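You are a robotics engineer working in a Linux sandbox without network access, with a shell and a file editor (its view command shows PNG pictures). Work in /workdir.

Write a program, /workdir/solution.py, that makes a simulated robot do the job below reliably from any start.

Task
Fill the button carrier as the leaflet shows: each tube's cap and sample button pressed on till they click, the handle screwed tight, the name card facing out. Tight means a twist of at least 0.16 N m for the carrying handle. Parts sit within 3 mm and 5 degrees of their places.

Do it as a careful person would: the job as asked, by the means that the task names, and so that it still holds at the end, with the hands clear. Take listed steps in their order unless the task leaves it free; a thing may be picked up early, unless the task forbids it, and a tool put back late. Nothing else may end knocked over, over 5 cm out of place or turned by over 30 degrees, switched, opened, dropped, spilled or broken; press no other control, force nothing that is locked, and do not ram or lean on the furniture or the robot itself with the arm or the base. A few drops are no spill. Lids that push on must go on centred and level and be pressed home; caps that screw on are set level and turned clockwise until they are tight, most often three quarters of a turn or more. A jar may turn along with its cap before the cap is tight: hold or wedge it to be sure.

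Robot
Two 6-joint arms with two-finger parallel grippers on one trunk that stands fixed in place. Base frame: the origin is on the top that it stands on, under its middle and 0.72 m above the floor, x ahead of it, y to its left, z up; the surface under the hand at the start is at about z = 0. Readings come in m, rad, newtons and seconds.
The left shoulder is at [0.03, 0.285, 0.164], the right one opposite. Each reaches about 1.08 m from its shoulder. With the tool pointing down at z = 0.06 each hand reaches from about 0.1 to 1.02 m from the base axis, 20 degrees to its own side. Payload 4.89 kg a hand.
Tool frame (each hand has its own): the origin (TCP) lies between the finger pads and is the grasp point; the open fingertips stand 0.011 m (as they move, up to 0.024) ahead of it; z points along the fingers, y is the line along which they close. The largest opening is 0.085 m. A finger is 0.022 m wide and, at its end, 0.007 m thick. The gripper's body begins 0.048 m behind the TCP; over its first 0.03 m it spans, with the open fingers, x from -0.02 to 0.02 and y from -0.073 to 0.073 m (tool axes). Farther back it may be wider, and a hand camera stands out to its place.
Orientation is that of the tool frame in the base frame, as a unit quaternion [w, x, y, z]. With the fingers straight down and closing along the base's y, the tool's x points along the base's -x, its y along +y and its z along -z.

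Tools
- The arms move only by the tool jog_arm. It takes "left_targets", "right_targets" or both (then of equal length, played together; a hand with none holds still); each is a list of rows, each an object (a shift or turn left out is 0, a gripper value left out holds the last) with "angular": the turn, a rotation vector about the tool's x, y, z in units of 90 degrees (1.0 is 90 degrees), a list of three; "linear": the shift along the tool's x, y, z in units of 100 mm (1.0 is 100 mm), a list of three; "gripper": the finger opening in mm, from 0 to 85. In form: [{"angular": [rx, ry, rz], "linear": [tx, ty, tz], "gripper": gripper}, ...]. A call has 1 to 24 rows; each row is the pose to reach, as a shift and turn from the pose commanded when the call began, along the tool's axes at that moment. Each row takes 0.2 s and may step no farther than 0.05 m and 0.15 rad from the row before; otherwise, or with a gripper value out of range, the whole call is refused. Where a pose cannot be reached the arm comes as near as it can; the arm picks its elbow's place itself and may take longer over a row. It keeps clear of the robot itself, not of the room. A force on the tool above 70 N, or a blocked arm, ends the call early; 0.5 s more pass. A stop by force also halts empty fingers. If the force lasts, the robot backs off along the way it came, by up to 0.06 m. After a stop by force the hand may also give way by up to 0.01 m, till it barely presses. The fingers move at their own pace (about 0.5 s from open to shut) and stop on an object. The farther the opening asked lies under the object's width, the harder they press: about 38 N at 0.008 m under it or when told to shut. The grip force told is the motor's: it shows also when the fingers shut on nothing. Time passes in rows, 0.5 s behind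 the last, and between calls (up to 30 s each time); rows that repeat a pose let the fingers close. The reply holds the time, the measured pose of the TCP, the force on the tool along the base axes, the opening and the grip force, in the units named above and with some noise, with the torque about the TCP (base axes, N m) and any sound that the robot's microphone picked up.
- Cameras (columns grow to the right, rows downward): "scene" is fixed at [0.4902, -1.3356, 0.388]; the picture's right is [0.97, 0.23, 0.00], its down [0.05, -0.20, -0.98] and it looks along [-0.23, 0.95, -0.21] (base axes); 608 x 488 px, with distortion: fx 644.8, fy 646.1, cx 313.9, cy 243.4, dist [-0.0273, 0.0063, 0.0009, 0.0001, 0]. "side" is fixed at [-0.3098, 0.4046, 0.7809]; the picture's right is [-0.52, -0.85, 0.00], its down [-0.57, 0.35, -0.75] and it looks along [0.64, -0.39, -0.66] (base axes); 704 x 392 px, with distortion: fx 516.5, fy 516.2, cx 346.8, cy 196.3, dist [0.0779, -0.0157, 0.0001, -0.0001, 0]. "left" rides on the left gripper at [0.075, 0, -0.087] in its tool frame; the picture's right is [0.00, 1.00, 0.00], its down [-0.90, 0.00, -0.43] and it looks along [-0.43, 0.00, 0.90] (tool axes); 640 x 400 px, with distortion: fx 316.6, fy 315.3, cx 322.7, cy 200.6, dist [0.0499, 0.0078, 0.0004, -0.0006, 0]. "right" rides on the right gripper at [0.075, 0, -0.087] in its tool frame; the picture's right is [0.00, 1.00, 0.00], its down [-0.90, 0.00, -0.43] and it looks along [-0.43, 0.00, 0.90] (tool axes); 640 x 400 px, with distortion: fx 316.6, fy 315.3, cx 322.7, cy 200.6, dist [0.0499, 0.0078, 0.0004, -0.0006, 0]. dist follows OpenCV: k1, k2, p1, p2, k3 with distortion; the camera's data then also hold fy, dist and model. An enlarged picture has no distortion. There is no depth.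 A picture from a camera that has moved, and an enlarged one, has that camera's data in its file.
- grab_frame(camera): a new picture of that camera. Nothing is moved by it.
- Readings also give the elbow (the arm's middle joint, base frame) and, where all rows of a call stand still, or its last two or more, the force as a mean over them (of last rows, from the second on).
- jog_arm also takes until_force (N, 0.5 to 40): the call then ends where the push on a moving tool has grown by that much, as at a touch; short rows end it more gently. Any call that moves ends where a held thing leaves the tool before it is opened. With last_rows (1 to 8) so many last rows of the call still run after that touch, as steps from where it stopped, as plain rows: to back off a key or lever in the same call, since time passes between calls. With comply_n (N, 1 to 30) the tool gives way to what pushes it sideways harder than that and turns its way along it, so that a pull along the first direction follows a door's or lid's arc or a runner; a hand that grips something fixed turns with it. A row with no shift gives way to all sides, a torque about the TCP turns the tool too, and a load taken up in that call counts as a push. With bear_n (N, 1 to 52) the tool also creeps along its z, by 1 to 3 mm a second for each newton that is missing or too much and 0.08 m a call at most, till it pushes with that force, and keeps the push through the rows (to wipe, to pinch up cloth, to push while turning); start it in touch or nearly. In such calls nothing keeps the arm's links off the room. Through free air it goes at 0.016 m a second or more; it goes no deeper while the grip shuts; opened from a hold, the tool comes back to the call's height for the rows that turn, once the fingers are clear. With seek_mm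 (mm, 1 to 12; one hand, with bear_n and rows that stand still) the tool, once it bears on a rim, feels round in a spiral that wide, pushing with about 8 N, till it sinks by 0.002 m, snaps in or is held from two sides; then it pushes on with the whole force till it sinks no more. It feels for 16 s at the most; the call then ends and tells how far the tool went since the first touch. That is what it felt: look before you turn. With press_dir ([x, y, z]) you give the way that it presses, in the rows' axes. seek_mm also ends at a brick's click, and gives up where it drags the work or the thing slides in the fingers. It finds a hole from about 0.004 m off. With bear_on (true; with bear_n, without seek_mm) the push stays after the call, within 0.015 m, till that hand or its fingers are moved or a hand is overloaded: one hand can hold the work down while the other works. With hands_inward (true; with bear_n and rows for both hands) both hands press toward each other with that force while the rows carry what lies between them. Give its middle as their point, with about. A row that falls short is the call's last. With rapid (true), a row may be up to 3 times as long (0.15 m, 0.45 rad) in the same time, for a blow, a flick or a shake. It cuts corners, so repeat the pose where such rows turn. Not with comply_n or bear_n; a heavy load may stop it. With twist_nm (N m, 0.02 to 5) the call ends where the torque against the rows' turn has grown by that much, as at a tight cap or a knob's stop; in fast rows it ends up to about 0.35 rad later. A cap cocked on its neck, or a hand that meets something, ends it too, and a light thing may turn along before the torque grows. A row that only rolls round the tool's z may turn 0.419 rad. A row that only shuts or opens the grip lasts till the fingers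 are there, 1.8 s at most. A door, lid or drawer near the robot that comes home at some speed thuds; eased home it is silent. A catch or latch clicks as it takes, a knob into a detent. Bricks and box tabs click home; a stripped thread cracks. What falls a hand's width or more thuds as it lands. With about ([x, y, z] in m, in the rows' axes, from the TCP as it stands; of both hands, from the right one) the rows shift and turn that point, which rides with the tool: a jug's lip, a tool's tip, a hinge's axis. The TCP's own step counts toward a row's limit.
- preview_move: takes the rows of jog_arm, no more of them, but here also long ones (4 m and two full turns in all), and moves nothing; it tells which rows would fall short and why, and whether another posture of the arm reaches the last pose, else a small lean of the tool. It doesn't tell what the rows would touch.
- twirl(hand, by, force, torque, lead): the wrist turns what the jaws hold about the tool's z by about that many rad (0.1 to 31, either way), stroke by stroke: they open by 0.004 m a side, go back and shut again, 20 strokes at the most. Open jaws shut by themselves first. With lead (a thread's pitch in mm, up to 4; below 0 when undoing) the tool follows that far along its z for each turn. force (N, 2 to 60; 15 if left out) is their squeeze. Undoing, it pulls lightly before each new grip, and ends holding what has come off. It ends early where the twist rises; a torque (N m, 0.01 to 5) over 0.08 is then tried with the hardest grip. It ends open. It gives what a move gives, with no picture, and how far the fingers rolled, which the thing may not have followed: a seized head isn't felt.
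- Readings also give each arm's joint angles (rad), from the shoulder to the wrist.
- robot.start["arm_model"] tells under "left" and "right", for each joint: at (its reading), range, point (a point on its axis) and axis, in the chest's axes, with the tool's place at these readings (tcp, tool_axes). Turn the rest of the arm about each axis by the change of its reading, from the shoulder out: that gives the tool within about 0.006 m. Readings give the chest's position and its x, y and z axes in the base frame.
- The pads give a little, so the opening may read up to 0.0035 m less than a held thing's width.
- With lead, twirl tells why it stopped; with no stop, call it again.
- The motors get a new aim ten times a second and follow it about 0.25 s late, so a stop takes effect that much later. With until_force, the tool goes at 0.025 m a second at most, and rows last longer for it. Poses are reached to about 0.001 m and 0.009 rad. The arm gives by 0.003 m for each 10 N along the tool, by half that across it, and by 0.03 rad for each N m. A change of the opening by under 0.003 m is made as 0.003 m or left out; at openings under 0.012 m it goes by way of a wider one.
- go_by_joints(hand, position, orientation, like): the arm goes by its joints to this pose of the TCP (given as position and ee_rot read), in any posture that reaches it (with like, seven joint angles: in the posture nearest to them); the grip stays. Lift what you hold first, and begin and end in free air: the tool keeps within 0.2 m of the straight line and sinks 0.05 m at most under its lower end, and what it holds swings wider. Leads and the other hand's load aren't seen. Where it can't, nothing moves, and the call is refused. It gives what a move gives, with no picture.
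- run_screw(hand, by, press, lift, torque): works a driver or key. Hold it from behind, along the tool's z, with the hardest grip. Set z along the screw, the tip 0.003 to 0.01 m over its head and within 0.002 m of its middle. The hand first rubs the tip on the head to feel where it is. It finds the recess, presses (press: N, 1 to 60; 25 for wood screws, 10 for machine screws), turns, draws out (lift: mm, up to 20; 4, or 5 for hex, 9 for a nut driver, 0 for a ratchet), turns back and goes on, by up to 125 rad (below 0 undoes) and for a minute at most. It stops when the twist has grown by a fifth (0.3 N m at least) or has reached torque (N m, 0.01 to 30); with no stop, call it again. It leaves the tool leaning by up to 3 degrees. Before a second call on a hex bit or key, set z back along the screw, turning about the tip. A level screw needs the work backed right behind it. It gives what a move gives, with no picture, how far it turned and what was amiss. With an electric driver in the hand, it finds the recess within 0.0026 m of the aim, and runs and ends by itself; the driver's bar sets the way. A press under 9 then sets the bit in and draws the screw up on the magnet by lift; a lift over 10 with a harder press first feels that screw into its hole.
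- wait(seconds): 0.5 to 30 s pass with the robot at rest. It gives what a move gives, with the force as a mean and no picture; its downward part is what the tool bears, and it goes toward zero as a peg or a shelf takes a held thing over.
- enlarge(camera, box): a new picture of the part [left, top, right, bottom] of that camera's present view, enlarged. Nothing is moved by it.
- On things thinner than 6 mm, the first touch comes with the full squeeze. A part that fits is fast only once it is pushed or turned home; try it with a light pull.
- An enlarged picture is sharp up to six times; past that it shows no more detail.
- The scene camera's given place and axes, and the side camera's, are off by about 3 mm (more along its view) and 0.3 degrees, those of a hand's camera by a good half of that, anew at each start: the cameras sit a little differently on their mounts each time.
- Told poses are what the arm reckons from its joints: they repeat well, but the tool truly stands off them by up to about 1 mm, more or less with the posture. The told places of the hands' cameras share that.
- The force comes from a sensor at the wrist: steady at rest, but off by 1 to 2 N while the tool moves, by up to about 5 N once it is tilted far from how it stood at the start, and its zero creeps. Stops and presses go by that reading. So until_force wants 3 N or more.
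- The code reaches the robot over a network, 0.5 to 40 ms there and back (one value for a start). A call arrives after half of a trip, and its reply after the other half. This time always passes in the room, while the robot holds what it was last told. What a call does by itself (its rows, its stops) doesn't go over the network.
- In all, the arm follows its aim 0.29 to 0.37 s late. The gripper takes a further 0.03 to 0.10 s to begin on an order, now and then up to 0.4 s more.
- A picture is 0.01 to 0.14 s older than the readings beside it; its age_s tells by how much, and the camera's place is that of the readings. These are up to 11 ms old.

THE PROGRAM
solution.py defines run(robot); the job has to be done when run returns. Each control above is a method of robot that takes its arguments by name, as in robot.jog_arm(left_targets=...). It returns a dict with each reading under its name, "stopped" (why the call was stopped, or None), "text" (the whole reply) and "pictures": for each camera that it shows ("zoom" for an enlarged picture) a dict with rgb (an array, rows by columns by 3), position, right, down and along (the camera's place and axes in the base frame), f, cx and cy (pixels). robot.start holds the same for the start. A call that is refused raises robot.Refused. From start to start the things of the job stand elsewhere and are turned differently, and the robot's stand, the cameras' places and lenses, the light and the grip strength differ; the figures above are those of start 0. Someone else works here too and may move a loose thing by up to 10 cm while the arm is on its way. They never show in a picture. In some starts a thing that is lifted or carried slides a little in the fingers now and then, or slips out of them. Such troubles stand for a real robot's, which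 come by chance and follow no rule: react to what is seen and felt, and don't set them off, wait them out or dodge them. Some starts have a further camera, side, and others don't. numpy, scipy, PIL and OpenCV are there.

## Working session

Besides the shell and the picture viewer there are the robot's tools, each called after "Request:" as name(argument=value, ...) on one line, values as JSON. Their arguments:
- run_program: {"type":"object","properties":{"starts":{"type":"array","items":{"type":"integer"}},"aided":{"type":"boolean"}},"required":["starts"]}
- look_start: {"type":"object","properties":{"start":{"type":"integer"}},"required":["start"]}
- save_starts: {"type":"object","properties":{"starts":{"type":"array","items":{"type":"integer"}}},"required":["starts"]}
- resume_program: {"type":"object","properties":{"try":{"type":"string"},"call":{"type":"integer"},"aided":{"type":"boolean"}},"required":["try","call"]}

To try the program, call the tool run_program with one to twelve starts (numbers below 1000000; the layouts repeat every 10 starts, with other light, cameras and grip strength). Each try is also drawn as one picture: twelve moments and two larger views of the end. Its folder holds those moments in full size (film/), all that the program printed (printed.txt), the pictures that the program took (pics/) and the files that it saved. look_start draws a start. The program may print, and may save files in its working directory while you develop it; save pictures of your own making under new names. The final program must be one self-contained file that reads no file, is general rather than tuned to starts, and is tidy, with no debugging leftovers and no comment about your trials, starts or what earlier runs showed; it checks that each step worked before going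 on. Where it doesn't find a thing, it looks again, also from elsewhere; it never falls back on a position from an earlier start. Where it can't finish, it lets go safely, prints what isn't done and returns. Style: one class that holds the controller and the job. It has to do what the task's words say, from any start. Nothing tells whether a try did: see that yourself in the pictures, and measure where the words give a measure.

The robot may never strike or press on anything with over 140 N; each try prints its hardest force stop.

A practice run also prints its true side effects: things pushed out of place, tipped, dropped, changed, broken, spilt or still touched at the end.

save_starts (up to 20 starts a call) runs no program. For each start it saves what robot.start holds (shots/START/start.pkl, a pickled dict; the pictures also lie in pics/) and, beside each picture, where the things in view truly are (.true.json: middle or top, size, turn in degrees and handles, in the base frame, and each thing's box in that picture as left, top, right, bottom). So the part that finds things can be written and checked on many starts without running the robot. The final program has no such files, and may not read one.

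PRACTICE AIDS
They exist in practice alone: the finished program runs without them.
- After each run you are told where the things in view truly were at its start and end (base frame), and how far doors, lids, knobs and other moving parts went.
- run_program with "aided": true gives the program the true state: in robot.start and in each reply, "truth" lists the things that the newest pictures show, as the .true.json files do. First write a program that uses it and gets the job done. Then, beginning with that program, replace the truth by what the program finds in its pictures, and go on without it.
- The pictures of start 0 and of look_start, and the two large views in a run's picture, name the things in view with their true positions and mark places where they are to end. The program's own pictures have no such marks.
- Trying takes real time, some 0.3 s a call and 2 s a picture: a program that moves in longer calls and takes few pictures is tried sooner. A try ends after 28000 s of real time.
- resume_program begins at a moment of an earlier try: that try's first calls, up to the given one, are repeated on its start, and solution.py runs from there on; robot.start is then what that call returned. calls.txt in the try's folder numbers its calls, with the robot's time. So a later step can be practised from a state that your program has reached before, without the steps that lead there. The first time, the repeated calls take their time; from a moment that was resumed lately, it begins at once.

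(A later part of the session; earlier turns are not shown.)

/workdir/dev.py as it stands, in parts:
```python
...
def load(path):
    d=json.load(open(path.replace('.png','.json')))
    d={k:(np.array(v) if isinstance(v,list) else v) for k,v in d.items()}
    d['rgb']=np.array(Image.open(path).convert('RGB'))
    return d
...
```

```bash
cd /workdir; ls; ls src runs; cat src/00_head.py src/10_geom.py src/20_view.py
```

```text
base0.py
dev.py
exp_collect.py
meas.py
mont.py
pics
runs
shots
solution.py
src
start0
t1.py
t2.py
v
runs:
002_start7
003_start7
004_start4
005_start4
006_start8
007_start0
007_start8
008_start20
008_start21
008_start22
008_start23
008_start24
008_start25
008_start26
008_start27
008_start28
008_start29

src:
00_head.py
10_geom.py
20_view.py
50_motion.py
"""Fills the button carrier as its leaflet shows."""
import itertools
from types import SimpleNamespace

import cv2
import numpy as np
from numpy.linalg import norm
from scipy.optimize import least_squares, linear_sum_assignment
from scipy.sparse.csgraph import dijkstra
from scipy.spatial.transform import Rotation

# ---------------------------------------------------------------- geometry

X, Y, Z = np.eye(3)
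DOWN = np.diag([-1.0, 1.0, -1.0])


def turn(axis, angle):
    return Rotation.from_rotvec(np.multiply(axis, angle)).as_matrix()


def unit(v):
    return v / np.maximum(norm(v, axis=-1, keepdims=True), 1e-12)


def wrap(angle):
    return (angle + np.pi) % (2 * np.pi) - np.pi


def at(p, z):
    """The point over p at the height z."""
    return np.array([p[0], p[1], z])


def pointing_down(yaw, tilt=0.0):
    """Tool axes: fingers down, then tilted about the line they close along."""
    return turn(Z, yaw) @ DOWN @ turn(Y, tilt)


def solid(centre, half=(0, 0, 0), radius=0.0, rounding=0.0, axes=np.eye(3)):
    """A box that is widened sideways by radius and all round by rounding."""
    return np.r_[centre, half, radius, rounding, np.ravel(axes)]


def upright(p, radius, top, foot=0.0):
    return solid(at(p, (top + foot) / 2), (0, 0, (top - foot) / 2), radius)


def capsule(a, b, radius):
    a, b = np.asarray(a, float), np.asarray(b, float)
    z = unit(b - a)
    x = unit(np.cross(z, [0.31, 0.53, 0.79]))
    return solid((a + b) / 2, (0, 0, norm(b - a) / 2), 0, radius, np.c_[x, np.cross(z, x), z])


def distance_to(points, solids):
    """Distance of each point to the nearest of the solids."""
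    best = np.full(points.shape[:-1], 9.0)
    for s in solids:
        d = np.abs((points - s[:3]) @ s[8:].reshape(3, 3)) - s[3:6]
        side = np.hypot(np.maximum(d[..., 0], 0), np.maximum(d[..., 1], 0)) - s[6]
        best = np.minimum(best, np.hypot(np.maximum(side, 0), np.maximum(d[..., 2], 0)) - s[7])
    return best


# ---------------------------------------------------------------- the arms

SHOULDER_Z, UPPER_ARM, FOREARM, WRIST_OUT, WRIST_ON, TOOL_LENGTH = 0.164, 0.425, 0.392, 0.134, 0.1, 0.242
FOOT = np.array([0.06, -0.42, 0.0])
MIRROR = {"right": np.array([1.0, 1.0, 1.0]), "left": np.array([1.0, -1.0, 1.0])}
JOINT_LOW = np.array([-2.9, -1.55, 0.3, -1.05, 0.3, -2.98])
JOINT_HIGH = np.array([2.9, 1.85, 2.8, 4.6, 2.84, 2.98])
CAMERA_AT = np.array([0.075, 0.0, -0.087])
SIGHT = np.array([-0.259, 0.0, 0.966])
OTHER = {"left": "right", "right": "left"}
LEVER = np.array([0.7, 0.7, 0.5, 0.3, 0.25, 0.1])
POST = [upright((0, 0), 0.052, 0.085), solid((-0.025, 0, 0.097), (0.096, 0.03, 0.012)),
        capsule((-0.008, 0, 0.11), (-0.19, 0, 0.86), 0.022), solid((-0.13, 0, 0.87), (0.07, 0.06, 0.04))]


def arm_axes(q0):
    zero = np.zeros_like(q0)
    return np.stack([np.cos(q0), np.sin(q0), zero], -1), np.stack([-np.sin(q0), np.cos(q0), zero], -1)


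def forward(hand, q):
    """TCP, tool axes and the links (end, end, radius) for rows of joint angles."""
    q = np.atleast_2d(q)
    ahead, out = arm_axes(q[:, 0])
    c = q.T[:, :, None]
    shoulder = FOOT + SHOULDER_Z * Z + 0 * ahead
    elbow = shoulder + UPPER_ARM * (np.cos(c[1]) * Z + np.sin(c[1]) * ahead)
    wrist1 = elbow + FOREARM * (np.cos(c[1] + c[2]) * Z + np.sin(c[1] + c[2]) * ahead)
    pitch = c[1] + c[2] - c[3]
    link = np.cos(pitch) * ahead - np.sin(pitch) * Z
    wrist2 = wrist1 + WRIST_OUT * out
    wrist3 = wrist2 + WRIST_ON * link
    z = np.cos(c[4]) * out - np.sin(c[4]) * (np.cos(pitch) * Z + np.sin(pitch) * ahead)
    x = -np.cos(c[5]) * link - np.sin(c[5]) * np.cross(z, link)
    m = MIRROR[hand]
    links = [(shoulder - 0.15 * Z, shoulder + 0.01 * Z, 0.062),
             (shoulder + 0.04 * out, shoulder + 0.162 * out, 0.062),
             (shoulder + 0.138 * out, elbow + 0.138 * out, 0.052),
             (elbow + 0.027 * out, elbow + 0.15 * out, 0.06),
             (elbow + 0.007 * out, wrist1 + 0.007 * out, 0.042),
             (wrist1 - 0.015 * out, wrist2, 0.043),
             (wrist2 - 0.015 * link, wrist3, 0.043),
             (wrist3 - 0.02 * z, wrist3 + 0.11 * z, 0.043)]
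    axes = np.stack([x * m, np.cross(z * m, x * m), z * m], -1)
    return (wrist3 + TOOL_LENGTH * z) * m, axes, [(a * m, b * m, r) for a, b, r in links]


def inverse(hand, tcp, axes):
    """Joint angles (elbow up) for rows of poses; NaN where there are none."""
    m = MIRROR[hand]
    axes = np.reshape(axes, (-1, 3, 3))
    x, z = axes[:, :, 0] * m, axes[:, :, 2] * m
    wrist3 = np.atleast_2d(tcp) * m - TOOL_LENGTH * z - FOOT - SHOULDER_Z * Z
    x, z = x + 0 * wrist3, z + 0 * wrist3
    reach = np.hypot(wrist3[:, 0], wrist3[:, 1])
    q0 = wrap(np.arctan2(wrist3[:, 1], wrist3[:, 0]) - np.arcsin(np.minimum(WRIST_OUT / reach, 1)))
    ahead, out = arm_axes(q0)
    q4 = np.arccos(np.clip((z * out).sum(1), -1, 1))
    pitch = np.arctan2(-(z * ahead).sum(1), -z[:, 2])
    link = np.cos(pitch)[:, None] * ahead - np.sin(pitch)[:, None] * Z
    wrist1 = wrist3 - WRIST_ON * link
    far, high = (wrist1 * ahead).sum(1), wrist1[:, 2]
    bend = (far ** 2 + high ** 2 - UPPER_ARM ** 2 - FOREARM ** 2) / (2 * UPPER_ARM * FOREARM)
    q2 = np.arccos(np.clip(bend, -1, 1))
    q1 = np.arctan2(far, high) - np.arctan2(FOREARM * np.sin(q2), UPPER_ARM + FOREARM * np.cos(q2))
    q5 = np.arctan2(-(x * np.cross(z, link)).sum(1), -(x * link).sum(1))
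    q = np.c_[q0, q1, q2, q1 + q2 - pitch, q4, q5]
    q[~joints_allowed(q) | (reach < WRIST_OUT + 0.03)] = np.nan
    return q


def joints_allowed(q):
    return np.all((q > JOINT_LOW) & (q < JOINT_HIGH), axis=-1)


def tip_of(width):
    """How far the fingertips stand ahead of the TCP at this opening."""
    return np.sqrt(0.057 ** 2 - (width / 2 - 0.006) ** 2) - 0.0327


def gripper_balls(width):
    """The gripper as balls (x, y, z, radius) in the tool frame."""
    tip, half = tip_of(width), width / 2
    knuckle = np.array([half + 0.022, tip - 0.054])
    crank = np.array([0.056 + 0.12 * width, -0.064 - 0.3 * width])
    balls = [(0, 0, -0.066, 0.022), (0, 0, -0.118, 0.04), (0.083, 0, -0.1, 0.023),
             (0.056, 0, -0.115, 0.014), (-0.042, 0, -0.094, 0.02), (-0.042, 0, -0.112, 0.02)]
    for s in (-1, 1):
        balls += [(0, s * 0.021, -0.084, 0.023), (0, s * (half + 0.012), tip - 0.054, 0.013)]
        for x in (-0.006, 0.006):
            balls += [(x, s * (half + r), tip - d, r) for d, r in ((0.005, 0.005), (0.015, 0.0055), (0.026, 0.006), (0.037, 0.007))]
            balls += [(x, s * y, z, 0.008) for y, z in np.linspace(knuckle, crank, 5)]
    return np.array(balls)


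def link_balls(links, spacing=0.04):
    """Links as balls: centres (rows, balls, 3) and radii."""
    centres, radii = [], []
    for a, b, r in links:
        t = np.linspace(0, 1, int(norm(b[0] - a[0]) / spacing) + 2)
        centres.append(a[:, None] + (b - a)[:, None] * t[:, None])
        radii += [r] * len(t)
    return np.concatenate(centres, 1), np.array(radii)


def link_distance(points, link):
    a, b, r = link
    along = (b - a)[:, None]
    t = np.clip(((points - a[:, None]) * along).sum(-1) / (along ** 2).sum(-1), 0, 1)
    return norm(points - a[:, None] - t[..., None] * along, axis=-1) - r


def eased(count):
    """Fractions of a move that begins and ends gently."""
    t = np.arange(1, count + 1) / count
    return t * t * (3 - 2 * t)

# ---------------------------------------------------------------- pictures

def make_view(picture, correction=np.zeros(6)):
    """A picture with its camera; correction is a shift and turn in the camera's axes."""
    axes = np.array([picture["right"], picture["down"], picture["along"]], float).T
    lens = np.array([[picture["f"], 0, picture["cx"]], [0, picture.get("fy", picture["f"]), picture["cy"]], [0, 0, 1]])
    return SimpleNamespace(picture=picture, rgb=np.asarray(picture["rgb"]), lens=lens,
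                           dist=np.array(picture.get("dist", np.zeros(5)), float),
                           eye=picture["position"] + axes @ correction[:3], axes=axes @ turn(correction[3:], 1))


def project(view, points):
    c = (np.asarray(points, float) - view.eye) @ view.axes
    x, y = np.moveaxis(c[..., :2] / np.maximum(c[..., 2:], 1e-3), -1, 0)
    k1, k2, p1, p2, k3 = view.dist
    r2 = np.minimum(x * x + y * y, 3)
    radial = 1 + r2 * (k1 + r2 * (k2 + r2 * k3))
    u = x * radial + 2 * p1 * x * y + p2 * (r2 + 2 * x * x)
    v = y * radial + 2 * p2 * x * y + p1 * (r2 + 2 * y * y)
    return np.stack([u, v], -1) * np.diag(view.lens)[:2] + view.lens[:2, 2]


def rays(view, pixels):
    pixels = np.asarray(pixels, float)
    flat = cv2.undistortPoints(pixels.reshape(-1, 1, 2), view.lens, view.dist).reshape(-1, 2)
    return unit(np.c_[flat, np.ones(len(flat))] @ view.axes.T).reshape(pixels.shape[:-1] + (3,))


def on_level(view, pixels, z):
    """Where the rays through these pixels meet the height z."""
    r = rays(view, pixels)
    return view.eye + r * (z - view.eye[2]) / np.minimum(r[..., 2:], -0.05)


def in_picture(view, pixels, border=2):
    size = np.array(view.rgb.shape[1::-1])
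    return np.all((pixels >= border) & (pixels <= size - 1 - border), axis=-1)


def sample(image, pixels):
    p = np.asarray(pixels, np.float32)
    grid = p.reshape(-1, p.shape[-2], 2)
    out = cv2.remap(image, grid[..., 0], grid[..., 1], cv2.INTER_LINEAR)
    return out.reshape(p.shape[:-1] + image.shape[2:])
```

```bash
cd /workdir; cat src/50_motion.py; cat exp_collect.py; cat dev.py mont.py
```

```text
# ---------------------------------------------------------------- the controller and the job

class CarrierJob:
    def __init__(self, robot):
        self.robot = robot
        self.state = robot.start
        self.random = np.random.default_rng(0)
        self.things = {}
        self.wall = 0.58
        self.load = {hand: np.zeros((0, 4)) for hand in MIRROR}
        self.correction = {hand: np.zeros(6) for hand in MIRROR}
        self.lenses = {hand: make_view(robot.start["pictures"][hand]) for hand in MIRROR}
        self.mount = {}
        for hand, view in self.lenses.items():
            tcp, axes = self.pose(hand)
            self.mount[hand] = (view.eye - tcp) @ axes, axes.T @ view.axes

    # -- readings

    def call(self, control, **arguments):
        reply = getattr(self.robot, control)(**arguments)
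        if "left_position" in reply:
            self.state = reply
        return reply

    def pose(self, hand):
        w, x, y, z = self.state[hand + "_ee_rot"]
        return np.array(self.state[hand + "_position"]), Rotation.from_quat([x, y, z, w]).as_matrix()

    def joints(self, hand):
        return np.delete(self.state[hand + "_joint angles"], 2)

    def width(self, hand):
        return self.state[hand + "_grip_width"]

    # -- keeping clear

    def arm_solids(self, hand, q=None):
        tcp, axes, links = forward(hand, self.joints(hand) if q is None else q)
        tcp, axes = tcp[0], axes[0]
        return [capsule(a[0], b[0], r) for a, b, r in links] + [
            solid(tcp + axes @ [0, 0, -0.05], (0.02, 0.07, 0.075), axes=axes),
            solid(tcp + axes @ [0.022, 0, -0.105], (0.08, 0.04, 0.025), axes=axes)]

    def spare(self, hand, q, width=None, ignore=(), loaded=True, other=None):
        """For rows of joint angles: the room left beyond the least that has to be kept."""
        q = np.atleast_2d(q)
        result = np.full(len(q), -1.0)
        good = joints_allowed(np.nan_to_num(q, nan=9))
        if not good.any():
            return result
        tcp, axes, links = forward(hand, q[good])
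        balls = gripper_balls(self.width(hand) if width is None else width)
        if loaded:
            balls = np.vstack([balls, self.load[hand]])
        tool = tcp[:, None] + balls[:, :3] @ axes.transpose(0, 2, 1)
        arm, arm_radii = link_balls(links[1:])
        wrist, wrist_radii = link_balls(links[5:])
        body, radii = np.concatenate([tool, arm], 1), np.r_[balls[:, 3], arm_radii + 0.005]
        front, front_radii = np.concatenate([tool, wrist], 1), np.r_[balls[:, 3], wrist_radii]
        things = [s for name, solids in self.things.items() if name not in ignore for s in solids]
        feet = [upright(FOOT * m, 0.077, 0.1) for m in MIRROR.values()]
        gaps = [distance_to(body, things) - radii - 0.002,
                distance_to(body, POST) - radii - 0.006,
                distance_to(body, self.arm_solids(OTHER[hand], other)) - radii - 0.024,
                distance_to(front, feet) - front_radii - 0.004,
                self.wall - body[..., 1] - radii - 0.012,
                body[..., 2] - radii + 0.003,
                link_distance(tool, links[4]) - balls[:, 3] - 0.03]
        gaps += [link_distance(front, link) - front_radii - keep for link, keep in zip(links, (0.03, 0.034, 0.037))]
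        result[good] = np.min([g.min(1) for g in gaps], 0)
        return result

    def route(self, hand, goal, start=None, other=None, keep=0.012):
        """Joint angles from here to goal with clear straight stretches between them, or None."""
        ends = np.array([self.joints(hand) if start is None else start, goal])
        keep = min(keep, self.spare(hand, ends, other=other).min() - 0.001)

        def clear(a, b):
            steps = int(np.abs(b - a) @ LEVER / 0.025) + 2
            return self.spare(hand, np.linspace(a, b, steps), other=other).min() >= keep

        if clear(*ends):
            return ends
        tcp, axes, _ = forward(hand, ends)
        near = [inverse(hand, tcp + [0, 0, up] + out * unit((tcp - FOOT * MIRROR[hand]) * [1, 1, 0]), axes)
                for up in (0.0, 0.04, 0.09, 0.16, 0.25) for out in (0.0, 0.05, 0.12)]
        near = np.vstack(near)
        count = 300
        loose = self.random.uniform([ends[:, 0].min() - 0.5, -0.8, 0.6, 0, 0, 0], [ends[:, 0].max() + 0.5, 0.6, 2.3, 0, 0, 0], (count, 6))
        mix = ends[0] + self.random.random((count, 1)) * (ends[1] - ends[0])
        loose[:, 3] = loose[:, 1] + loose[:, 2] - (mix[:, 1] + mix[:, 2] - mix[:, 3])
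        loose[:, 4:] = mix[:, 4:]
        near, loose = (n[self.spare(hand, n, other=other) > keep + 0.002] for n in (near, loose))
        nodes = np.vstack([ends, near, loose[:60]])
        cost = norm((nodes[:, None] - nodes) * LEVER, axis=-1) + 0.05
        checked = set()
        for _ in range(600):
            length, before = dijkstra(cost, indices=0, return_predecessors=True)
            if not np.isfinite(length[1]):
                return None
            path = [1]
            while path[0] != 0:
                path.insert(0, before[path[0]])
            for a, b in zip(path, path[1:]):
                if (a, b) not in checked and not clear(nodes[a], nodes[b]):
                    cost[a, b] = cost[b, a] = 0
                    break
                checked.add((a, b))
            else:
                return nodes[path]
        return None

    # -- moving

    def jog(self, hand, poses, opening=None, **options):
        """One jog through poses given in the base frame."""
        tcp, axes = self.pose(hand)
        rows = [{"linear": (10 * (p - tcp) @ axes).tolist(),
                 "angular": (Rotation.from_matrix(axes.T @ r).as_rotvec() * 2 / np.pi).tolist()} for p, r in poses]
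        if opening is not None:
            rows = [dict(row, gripper=1000 * opening) for row in rows]
        return self.call("jog_arm", **{hand + "_targets": rows}, **options)

    def follow(self, hand, poses, opening=None):
        for first in range(0, len(poses), 22):
            reply = self.jog(hand, poses[first:first + 22], opening)
            if reply["stopped"]:
                return False
        return True

    def slide(self, hand, goal, goal_axes=None, step=0.025, opening=None):
        """A straight move of the tool."""
        tcp, axes = self.pose(hand)
        spin = np.zeros(3) if goal_axes is None else Rotation.from_matrix(goal_axes @ axes.T).as_rotvec()
        count = int(1.5 * max(norm(goal - tcp) / step, norm(spin) / 0.12)) + 1
        return self.follow(hand, [(tcp + t * (goal - tcp), turn(spin, t) @ axes) for t in eased(count)], opening)

    def travel(self, hand, path, opening=None):
        """Moves along a route."""
        rows = []
        for a, b in zip(path, path[1:]):
            tcp, axes, _ = forward(hand, np.linspace(a, b, 21))
            spin = Rotation.from_matrix(axes[1:] @ axes[:-1].transpose(0, 2, 1)).magnitude()
            count = int(30 * max(norm(np.diff(tcp, axis=0), axis=1).max() / 0.042, spin.max() / 0.125)) + 1
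            rows += [a + t * (b - a) for t in eased(count)]
        tcp, axes, _ = forward(hand, np.array(rows))
        return self.follow(hand, list(zip(tcp, axes)), opening)

    def go(self, hand, goal):
        path = self.route(hand, goal)
        return path is not None and self.travel(hand, path)

    # -- looking

    def snap(self, hand, box=None):
        if box is None:
            picture = self.call("grab_frame", camera=hand)["pictures"][hand]
        else:
            picture = self.call("enlarge", camera=hand, box=box)["pictures"]["zoom"]
        return make_view(picture, self.correction[hand])

    def look_at(self, hand, target, distance, facing=-Z, spread=0.03):
        """Brings the hand's camera to where nothing hides the target; False if there is no such place."""
        axes = np.array([pointing_down(yaw, tilt) for yaw in np.radians(np.arange(0, 360, 15))
                         for tilt in np.radians(np.arange(-25, 60, 10))])
        sight = axes @ SIGHT
        eyes = target - distance * sight
        q = inverse(hand, eyes - axes @ CAMERA_AT, axes)
        spare = self.spare(hand, q)
        cost = 2 * norm(sight - facing, axis=1) + 0.5 * norm((q - self.joints(hand)) * LEVER, axis=1) + 10 * np.maximum(0.04 - spare, 0)
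        corners = target + spread * np.array([X, -X, Y, -Y])
        tried = 0
        for i in sorted(np.flatnonzero(spare > 0.012), key=lambda i: cost[i]):
            lines = eyes[i] + np.linspace(0.05, 0.9, 20)[:, None, None] * (corners - eyes[i])
            blinds = self.arm_solids(hand, q[i])[:7] + self.arm_solids(OTHER[hand]) + POST
            if distance_to(lines, blinds).min() > 0.001:
                if self.go(hand, q[i]):
                    return True
                tried += 1
                if tried == 3:
                    break
        return False

    def stand_at(self, hand, eye, yaw, tilt):
        """Brings the hand's camera to this place; the angles are the tool's, in degrees."""
        axes = pointing_down(*np.radians([yaw, tilt]))
        q = inverse(hand, eye - axes @ CAMERA_AT, axes)[0]
        return self.spare(hand, q)[0] > 0.005 and self.go(hand, q)

    def snap_at(self, hand, point, radius):
        """An enlarged picture of what lies within radius of the point."""
        tcp, axes = self.pose(hand)
        shift, mount = self.mount[hand]
        whole = SimpleNamespace(**vars(self.lenses[hand]))
        whole.eye, whole.axes = tcp + axes @ shift, axes @ mount
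        size = np.array(whole.rgb.shape[1::-1])
        depth = (point - whole.eye) @ whole.axes[:, 2]
        half = size / size[1] * np.clip(whole.lens[0, 0] * radius / depth, size[1] / 10, size[1] / 2)
        middle = np.clip(project(whole, point), half, size - half)
        return self.snap(hand, [int(round(v)) for v in np.r_[middle - half, middle + half]])
import pickle
def run(robot):
    j=CarrierJob(robot); T={t['name']:t for t in robot.start['truth']}; D={}
    c=T['name card']; a=np.radians(c['yaw']); d=np.array([np.cos(a),np.sin(a),0]); knob=at(c['centre']+0.115*d,0.148)
    j.things['leaflet']=[solid((T['blue sample button']['centre'][0]+0.17,-0.35,0.13),(0.002,0.3,0.155),axes=turn(Y,0.52))]
    j.things['handle']=[upright(knob,0.018,0.15)]
    j.things['tubes']=[upright(t['centre'],0.015,0.1) for n,t in T.items() if 'tube' in n]
    j.wall=0.69 if T['pink sample button']['centre'][0]<0.27 else 0.595
    def S(tag,h,P=None,r=None):
        j.call('wait',seconds=0.5); v=j.snap(h) if P is None else j.snap_at(h,np.array(P),r)
        D[tag]=dict(pic=v.picture,hand=h,pose=j.pose(h),width=j.width(h))
    j.slide('right',at(j.pose('right')[0],0.36))
    for tag,e,y,t in (('A',(0.30,-0.25,0.48),0,18),('C',(0.2,0.0,0.5),0,35),('B',(0.36,-0.25,0.34),0,62)):
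        if j.stand_at('right',np.array(e),y,t): S(tag,'right')
        else: print('no',tag)
    b=np.array(T['blue sample button']['centre'])
    if j.look_at('right',b+[0.09,-0.04,0.04],0.3,unit(np.array([0.45,0,-0.85]))): S('leaf','right',b+[0.09,-0.04,0.04],0.09)
    rng=np.random.default_rng(int(1e4*robot.start['left_position'][2]))
    for n in rng.permutation([n for n in T if 'cap' in n])[:2].tolist()+rng.permutation([n for n in T if 'sample' in n])[:2].tolist():
        P=np.array(T[n]['centre'])
        if j.look_at('right',P,0.21): S(n,'right',P,0.045)
        else: print('no',n)
    car=np.array([0.16,0.075,0.03]) if j.wall>0.6 else np.array([0.21,0,0.03])
    def cal(h,yaws):
        for k,(y,t,z) in enumerate(yaws):
            R=pointing_down(*np.radians([y,t])); q=inverse(h,at(car,z)-R@[0,0,0.0],R)[0]
            if j.spare(h,q)[0]>0.005 and j.go(h,q): S(f'cal{h}{k}',h,car,0.13)
            else: print('no cal',h,k)
    cal('right',((-60,0,0.15),(30,0,0.15),(120,0,0.15),(30,20,0.22)))
    if j.look_at('right',np.array(c['centre']),0.26): S('card','right',c['centre'],0.06)
    else: print('no card')
    j.stand_at('right',np.array((0.30,-0.3,0.48)),0,18)
    if j.stand_at('left',np.array((0.42,0.27,0.48)),0,35): S('D','left')
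    else: print('no D')
    for n in rng.permutation([n for n in T if 'tube' in n])[:2].tolist():
        P=at(T[n]['centre'],0.08)
        if j.look_at('left',P,0.21,unit(np.array([0.3,0,-1]))): S(n,'left',P,0.06)
        else: print('no',n)
    if j.look_at('left',knob,0.2): S('knob','left',knob,0.05)
    else: print('no knob')
    cal('left',((60,0,0.15),(-30,0,0.15),(-120,0,0.15),(-30,20,0.22)))
    pickle.dump(dict(D=D,T=T,mount=j.mount),open('data.pkl','wb'))
import json, numpy as np, cv2, pickle, glob
from PIL import Image
def load(path):
    d=json.load(open(path.replace('.png','.json')))
    d={k:(np.array(v) if isinstance(v,list) else v) for k,v in d.items()}
    d['rgb']=np.array(Image.open(path).convert('RGB'))
    return d
class Cam:
    def __init__(s,d):
        if isinstance(d,str): d=load(d)
        s.d=d; s.rgb=d['rgb']; s.p=np.array(d['position']); s.R=np.array([d['right'],d['down'],d['along']])
        s.K=np.array([[d['f'],0,d['cx']],[0,d.get('fy',d['f']),d['cy']],[0,0,1]]); s.dist=np.array(d.get('dist',np.zeros(5)),float)
    def proj(s,P):
        P=np.asarray(P,float); c=(P.reshape(-1,3)-s.p)@s.R.T
        return cv2.projectPoints(c,np.zeros(3),np.zeros(3),s.K,s.dist)[0].reshape(P.shape[:-1]+(2,))
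    def ray(s,uv):
        uv=np.asarray(uv,float); n=cv2.undistortPoints(uv.reshape(-1,1,2),s.K,s.dist).reshape(-1,2)
        r=np.c_[n,np.ones(len(n))]@s.R; r/=np.linalg.norm(r,axis=1)[:,None]
        return r.reshape(uv.shape[:-1]+(3,))
    def onz(s,uv,z):
        r=s.ray(uv); return s.p+r*((z-s.p[2])/r[...,2:3])
    def ortho(s,c,half,z,res):
        xs=np.arange(-half[0],half[0],res); ys=np.arange(-half[1],half[1],res)
        X,Y=np.meshgrid(c[0]-xs,c[1]-ys,indexing='ij')
        uv=s.proj(np.stack([X,Y,np.full_like(X,z)],-1)).astype(np.float32)
        return cv2.remap(s.rgb,uv[...,0],uv[...,1],cv2.INTER_CUBIC)
def tri(obs):
    A=np.zeros((3,3)); b=np.zeros(3)
    for c,uv in obs:
        r=c.ray(uv); M=np.eye(3)-np.outer(r,r); A+=M; b+=M@c.p
    P=np.linalg.solve(A,b)
    return P,[np.round(c.proj(P)-uv,1) for c,uv in obs]
def crop(path,box,k,out,grid=10):
    im=np.array(Image.open(path).convert('RGB'))[box[1]:box[3],box[0]:box[2]]
    im=cv2.resize(im,None,fx=k,fy=k,interpolation=cv2.INTER_CUBIC)
    for x in range(-(-box[0]//grid)*grid,box[2],grid):
        X=int((x-box[0]+.5)*k); cv2.line(im,(X,0),(X,8),(255,0,0),1); cv2.putText(im,str(x),(X-10,20),0,0.35,(255,255,0))
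    for y in range(-(-box[1]//grid)*grid,box[3],grid):
        Y=int((y-box[1]+.5)*k); cv2.line(im,(0,Y),(8,Y),(255,0,0),1); cv2.putText(im,str(y),(10,Y+4),0,0.35,(255,255,0))
    Image.fromarray(im).save(out)
def plane(c,o,ex,ey,xr,yr,res,grid=0.01,gain=1.0):
    o,ex,ey=map(np.array,(o,ex,ey))
    xs=np.arange(xr[0],xr[1],res); ys=np.arange(yr[0],yr[1],res)
    X,Y=np.meshgrid(xs,ys)
    uv=c.proj(o+X[...,None]*ex+Y[...,None]*ey).astype(np.float32)
    im=cv2.remap(c.rgb,uv[...,0],uv[...,1],cv2.INTER_CUBIC)
    im=(255*(im/255.)**(1/gain)).astype(np.uint8)
    ov=im.copy()
    for x in np.arange(np.ceil(xr[0]/grid),xr[1]/grid):
        u=int(round((x*grid-xr[0])/res)); cv2.line(ov,(u,0),(u,im.shape[0]),(255,0,0) if x%5==0 else (0,255,255),1)
        if x%2==0: cv2.putText(im,f'{x*grid*1000:.0f}',(u-8,10),0,0.33,(255,0,0)); cv2.putText(ov,f'{x*grid*1000:.0f}',(u-8,10),0,0.33,(255,0,0))
    for y in np.arange(np.ceil(yr[0]/grid),yr[1]/grid):
        v=int(round((y*grid-yr[0])/res)); cv2.line(ov,(0,v),(im.shape[1],v),(255,0,0) if y%5==0 else (0,255,255),1)
        if y%2==0: cv2.putText(im,f'{y*grid*1000:.0f}',(0,v+3),0,0.33,(255,0,0)); cv2.putText(ov,f'{y*grid*1000:.0f}',(0,v+3),0,0.33,(255,0,0))
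    return cv2.addWeighted(im,0.65,ov,0.35,0)
import sys
from PIL import Image, ImageDraw
def mont(files,out,cols=3,scale=1.0):
    ims=[Image.open(f).convert('RGB') for f in files]
    ims=[im.resize((int(im.width*scale),int(im.height*scale)),Image.LANCZOS) if scale!=1 else im for im in ims]
    w=max(i.width for i in ims); h=max(i.height for i in ims)
    rows=(len(ims)+cols-1)//cols
    W=Image.new('RGB',(w*min(cols,len(ims)),h*rows))
    for k,(im,f) in enumerate(zip(ims,files)):
        d=ImageDraw.Draw(im); t=f.split('/')[-1]; d.rectangle([0,0,6*len(t)+4,11],fill=(0,0,0)); d.text((2,0),t,fill=(255,255,0))
        W.paste(im,((k%cols)*w,(k//cols)*h))
    W.save(out)
if __name__=='__main__':
    mont(sys.argv[4:],sys.argv[1],int(sys.argv[2]),float(sys.argv[3]))
```

```bash
cd /workdir; ls runs/008_start20 runs/008_start20/*; cat > d8.py <<'E'
import pickle,glob,numpy as np
from PIL import Image, ImageDraw
def L(s,run='008'):
    return pickle.load(open(glob.glob(f'/workdir/runs/{run}_start{s}/**/data.pkl',recursive=True)[0],'rb'))
def sheet(items,out,cols=3,scale=1):
    ims=[]
    for t,a in items:
        im=Image.fromarray(np.asarray(a)).convert('RGB')
        if scale!=1: im=im.resize((int(im.width*scale),int(im.height*scale)),Image.LANCZOS)
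        d=ImageDraw.Draw(im); d.rectangle([0,0,6*len(t)+4,11],fill=(0,0,0)); d.text((2,0),t,fill=(255,255,0)); ims.append(im)
    w=max(i.width for i in ims); h=max(i.height for i in ims); rows=(len(ims)+cols-1)//cols
    W=Image.new('RGB',(w*min(cols,len(ims)),h*rows))
    for k,im in enumerate(ims): W.paste(im,((k%cols)*w,(k//cols)*h))
    W.save(out)
E
python3 -c "
from d8 import *
for s in range(20,30):
    d=L(s); print(s,[(k,v['pic']['rgb'].shape[:2]) for k,v in d['D'].items()][:3], list(d['D']))
d=L(20)
sheet([(k,v['pic']['rgb']) for k,v in d['D'].items() if k in 'ABCD' or k in('leaf','card')],'v/a.png',2)
"
```

```text
runs/008_start20/calls.txt
runs/008_start20/data.pkl
runs/008_start20/film.png
runs/008_start20/printed.txt
runs/008_start20/solution.py

runs/008_start20:
calls.txt
data.pkl
film
film.png
pics
printed.txt
solution.py

runs/008_start20/film:
00_0s.png
01_13s.png
02_19s.png
03_33s.png
04_45s.png
05_56s.png
06_62s.png
07_73s.png
08_87s.png
09_97s.png
10_103s.png
11_109s.png

runs/008_start20/pics:
000_left.json
000_left.png
000_right.json
000_right.png
000_scene.json
000_scene.png
000_side.json
000_side.png
004_right.json
004_right.png
008_right.json
008_right.png
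012_right.json
012_right.png
016_zoom.json
016_zoom.png
019_zoom.json
019_zoom.png
024_zoom.json
024_zoom.png
028_zoom.json
028_zoom.png
033_zoom.json
033_zoom.png
037_zoom.json
037_zoom.png
041_zoom.json
041_zoom.png
045_zoom.json
045_zoom.png
049_zoom.json
049_zoom.png
053_zoom.json
053_zoom.png
059_left.json
059_left.png
063_zoom.json
063_zoom.png
066_zoom.json
066_zoom.png
070_zoom.json
070_zoom.png
074_zoom.json
074_zoom.png
078_zoom.json
078_zoom.png
082_zoom.json
082_zoom.png
086_zoom.json
086_zoom.png
20 [('A', (400, 640)), ('C', (400, 640)), ('B', (400, 640))] ['A', 'C', 'B', 'leaf', 'pink cap', 'blue cap', 'yellow sample button', 'teal sample button', 'calright0', 'calright1', 'calright2', 'calright3', 'card', 'D', 'orange button tube', 'blue button tube', 'knob', 'calleft0', 'calleft1', 'calleft2', 'calleft3']
21 [('A', (400, 640)), ('C', (400, 640)), ('B', (400, 640))] ['A', 'C', 'B', 'leaf', 'pink cap', 'teal cap', 'pink sample button', 'yellow sample button', 'calright0', 'calright1', 'calright2', 'calright3', 'card', 'D', 'pink button tube', 'orange button tube', 'knob', 'calleft0', 'calleft1', 'calleft2', 'calleft3']
22 [('A', (400, 640)), ('C', (400, 640)), ('B', (400, 640))] ['A', 'C', 'B', 'leaf', 'pink cap', 'yellow cap', 'blue sample button', 'yellow sample button', 'calright0', 'calright1', 'calright2', 'calright3', 'card', 'D', 'teal button tube', 'orange button tube', 'knob', 'calleft0', 'calleft1', 'calleft2', 'calleft3']
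23 [('A', (400, 640)), ('C', (400, 640)), ('B', (400, 640))] ['A', 'C', 'B', 'leaf', 'blue cap', 'yellow cap', 'pink sample button', 'blue sample button', 'calright0', 'calright1', 'calright2', 'calright3', 'card', 'D', 'blue button tube', 'orange button tube', 'knob', 'calleft0', 'calleft1', 'calleft2', 'calleft3']
24 [('A', (400, 640)), ('C', (400, 640)), ('B', (400, 640))] ['A', 'C', 'B', 'leaf', 'blue cap', 'pink cap', 'teal sample button', 'pink sample button', 'calright0', 'calright1', 'calright2', 'calright3', 'D', 'pink button tube', 'yellow button tube', 'knob', 'calleft0', 'calleft1', 'calleft2', 'calleft3']
25 [('A', (400, 640)), ('C', (400, 640)), ('B', (400, 640))] ['A', 'C', 'B', 'leaf', 'yellow cap', 'teal cap', 'blue sample button', 'yellow sample button', 'calright0', 'calright1', 'calright2', 'calright3', 'card', 'D', 'purple button tube', 'orange button tube', 'knob', 'calleft0', 'calleft1', 'calleft2', 'calleft3']
26 [('A', (400, 640)), ('C', (400, 640)), ('B', (400, 640))] ['A', 'C', 'B', 'leaf', 'purple cap', 'blue cap', 'blue sample button', 'yellow sample button', 'calright0', 'calright1', 'calright2', 'calright3', 'card', 'D', 'pink button tube', 'yellow button tube', 'knob', 'calleft0', 'calleft1', 'calleft2', 'calleft3']
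27 [('A', (400, 640)), ('C', (400, 640)), ('B', (400, 640))] ['A', 'C', 'B', 'leaf', 'yellow cap', 'teal cap', 'pink sample button', 'blue sample button', 'calright0', 'calright1', 'calright2', 'calright3', 'card', 'D', 'orange button tube', 'blue button tube', 'knob', 'calleft0', 'calleft1', 'calleft2', 'calleft3']
28 [('A', (400, 640)), ('C', (400, 640)), ('B', (400, 640))] ['A', 'C', 'B', 'leaf', 'yellow cap', 'teal cap', 'blue sample button', 'teal sample button', 'calright0', 'calright1', 'calright2', 'calright3', 'D', 'purple button tube', 'pink button tube']
29 [('A', (400, 640)), ('C', (400, 640)), ('B', (400, 640))] ['A', 'C', 'B', 'leaf', 'blue cap', 'teal cap', 'pink sample button', 'yellow sample button', 'calright0', 'calright1', 'calright2', 'calright3', 'orange button tube', 'yellow button tube', 'knob', 'calleft0', 'calleft1', 'calleft2', 'calleft3']
```

View /workdir/v/a.png

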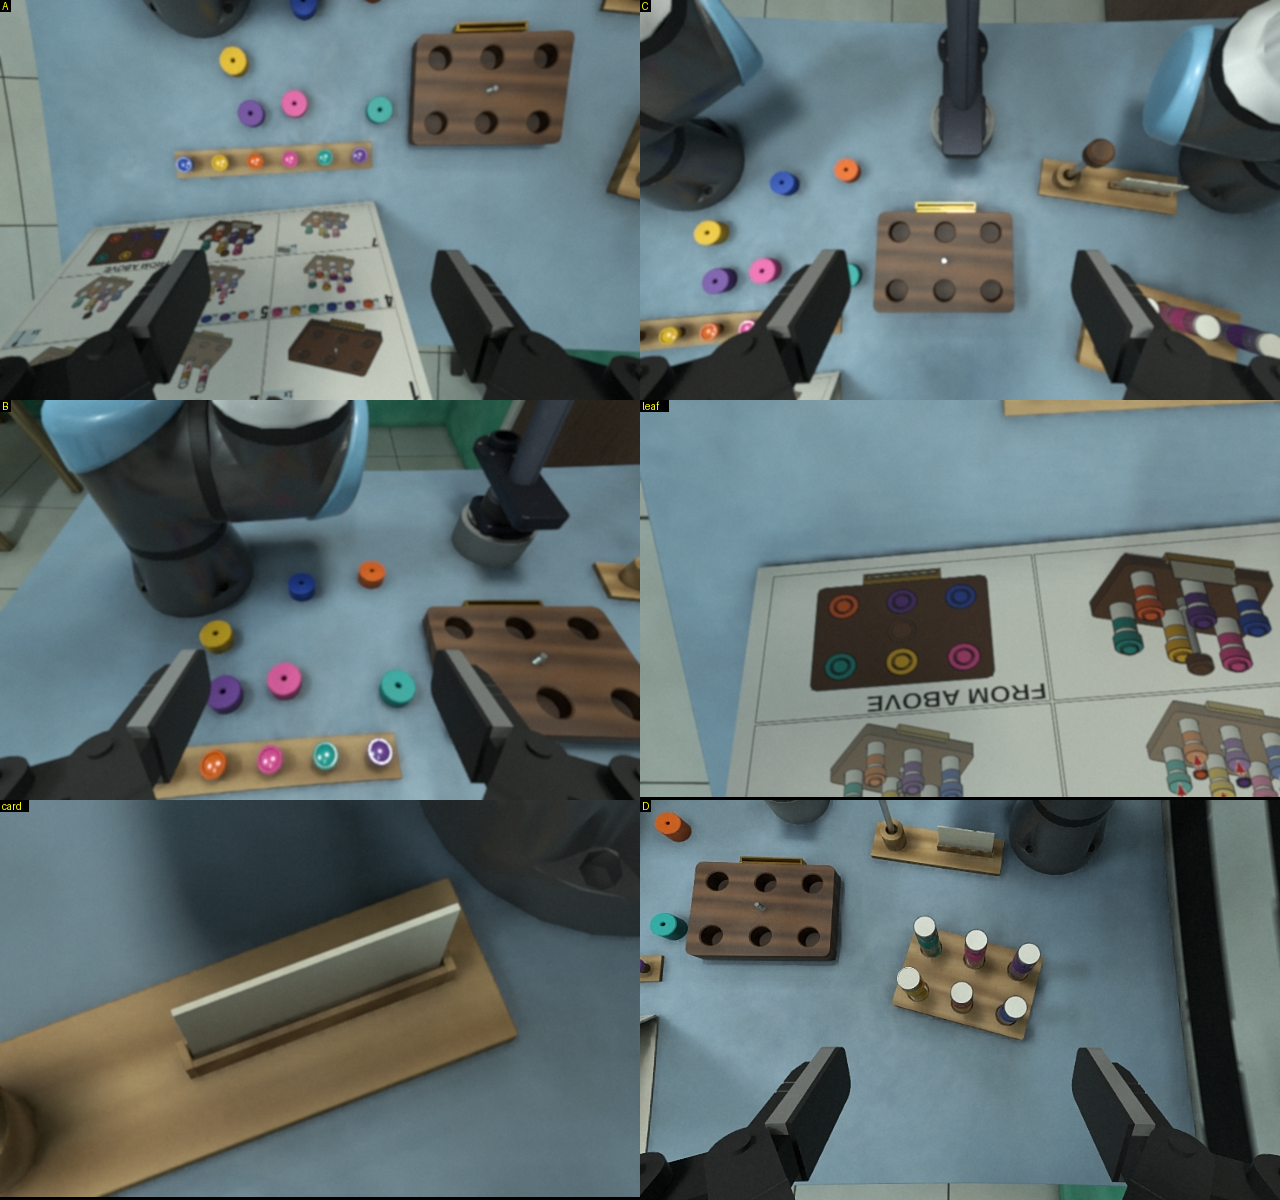

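```bash
cd /workdir; python3 -c "
from d8 import *
d=L(20)
sheet([(k,v['pic']['rgb']) for k,v in d['D'].items() if not( k in 'ABCD' or k in('leaf','card'))],'v/a.png',4,0.62)
"
```

```text
(no output)
```

View /workdir/v/a.png

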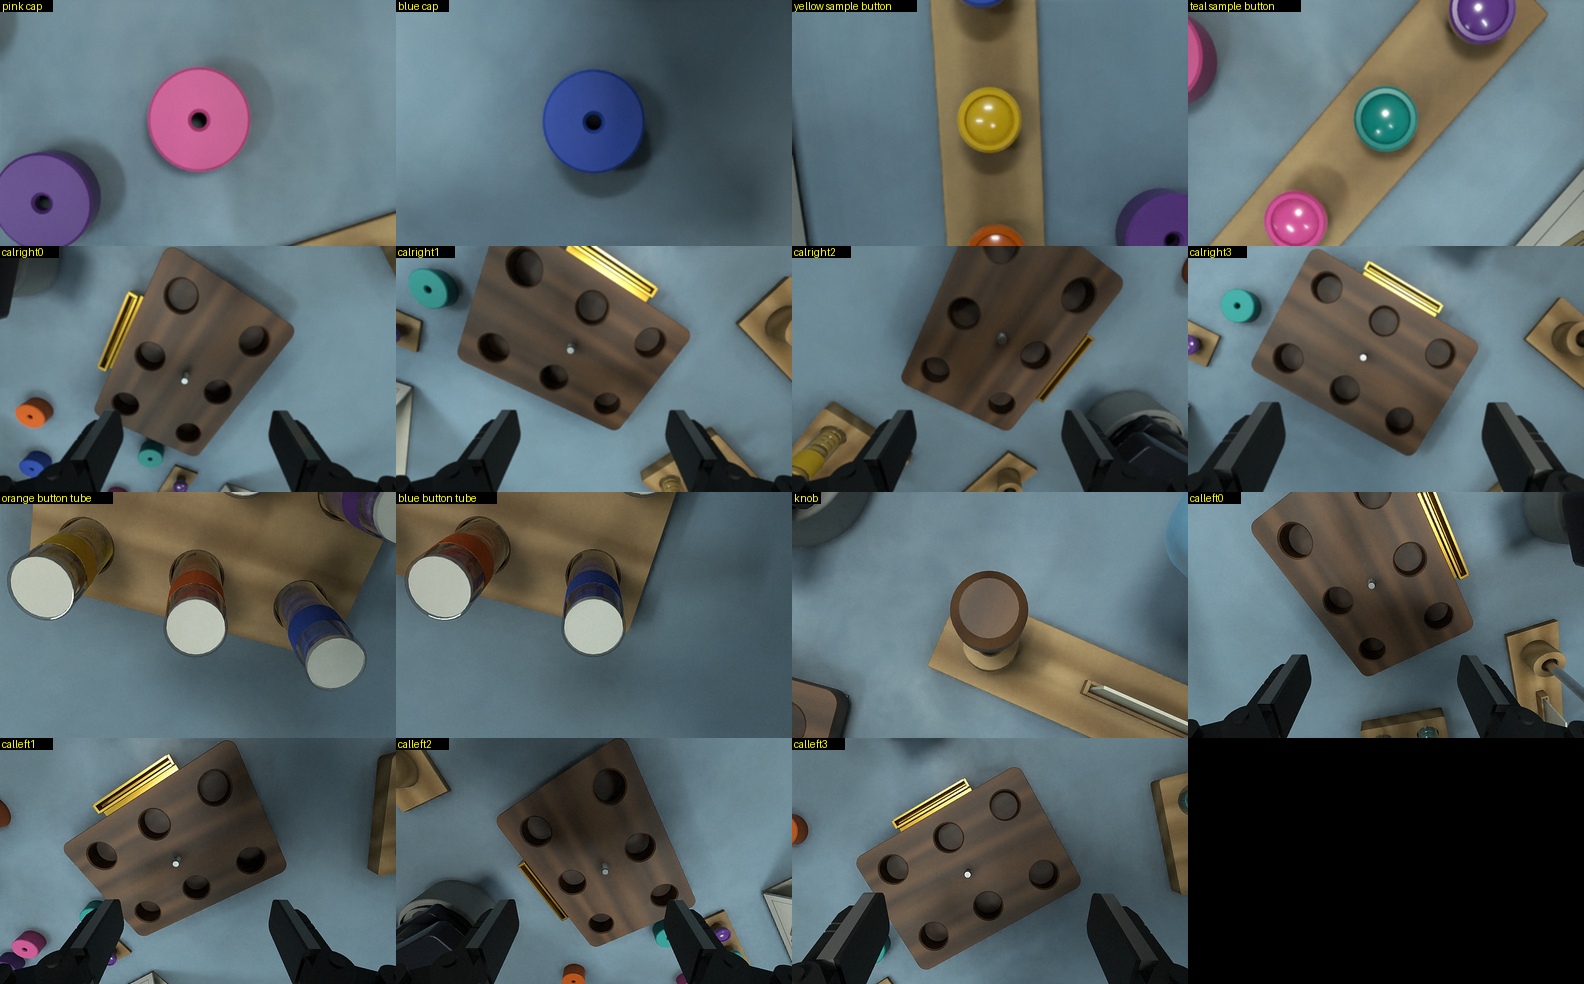

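```bash
cd /workdir; python3 -c "
from d8 import *
for nm,rg in (('a',range(21,25)),('b',range(25,30))):
  it=[]
  for s in rg:
    D=L(s)['D']
    it+=[(f'{s}{k}',D[k]['pic']['rgb'] if k in D else np.zeros((400,640,3),'uint8')) for k in 'ABCD']
  sheet(it,f'v/{nm}.png',4,0.7)
"
```

```text
(no output)
```

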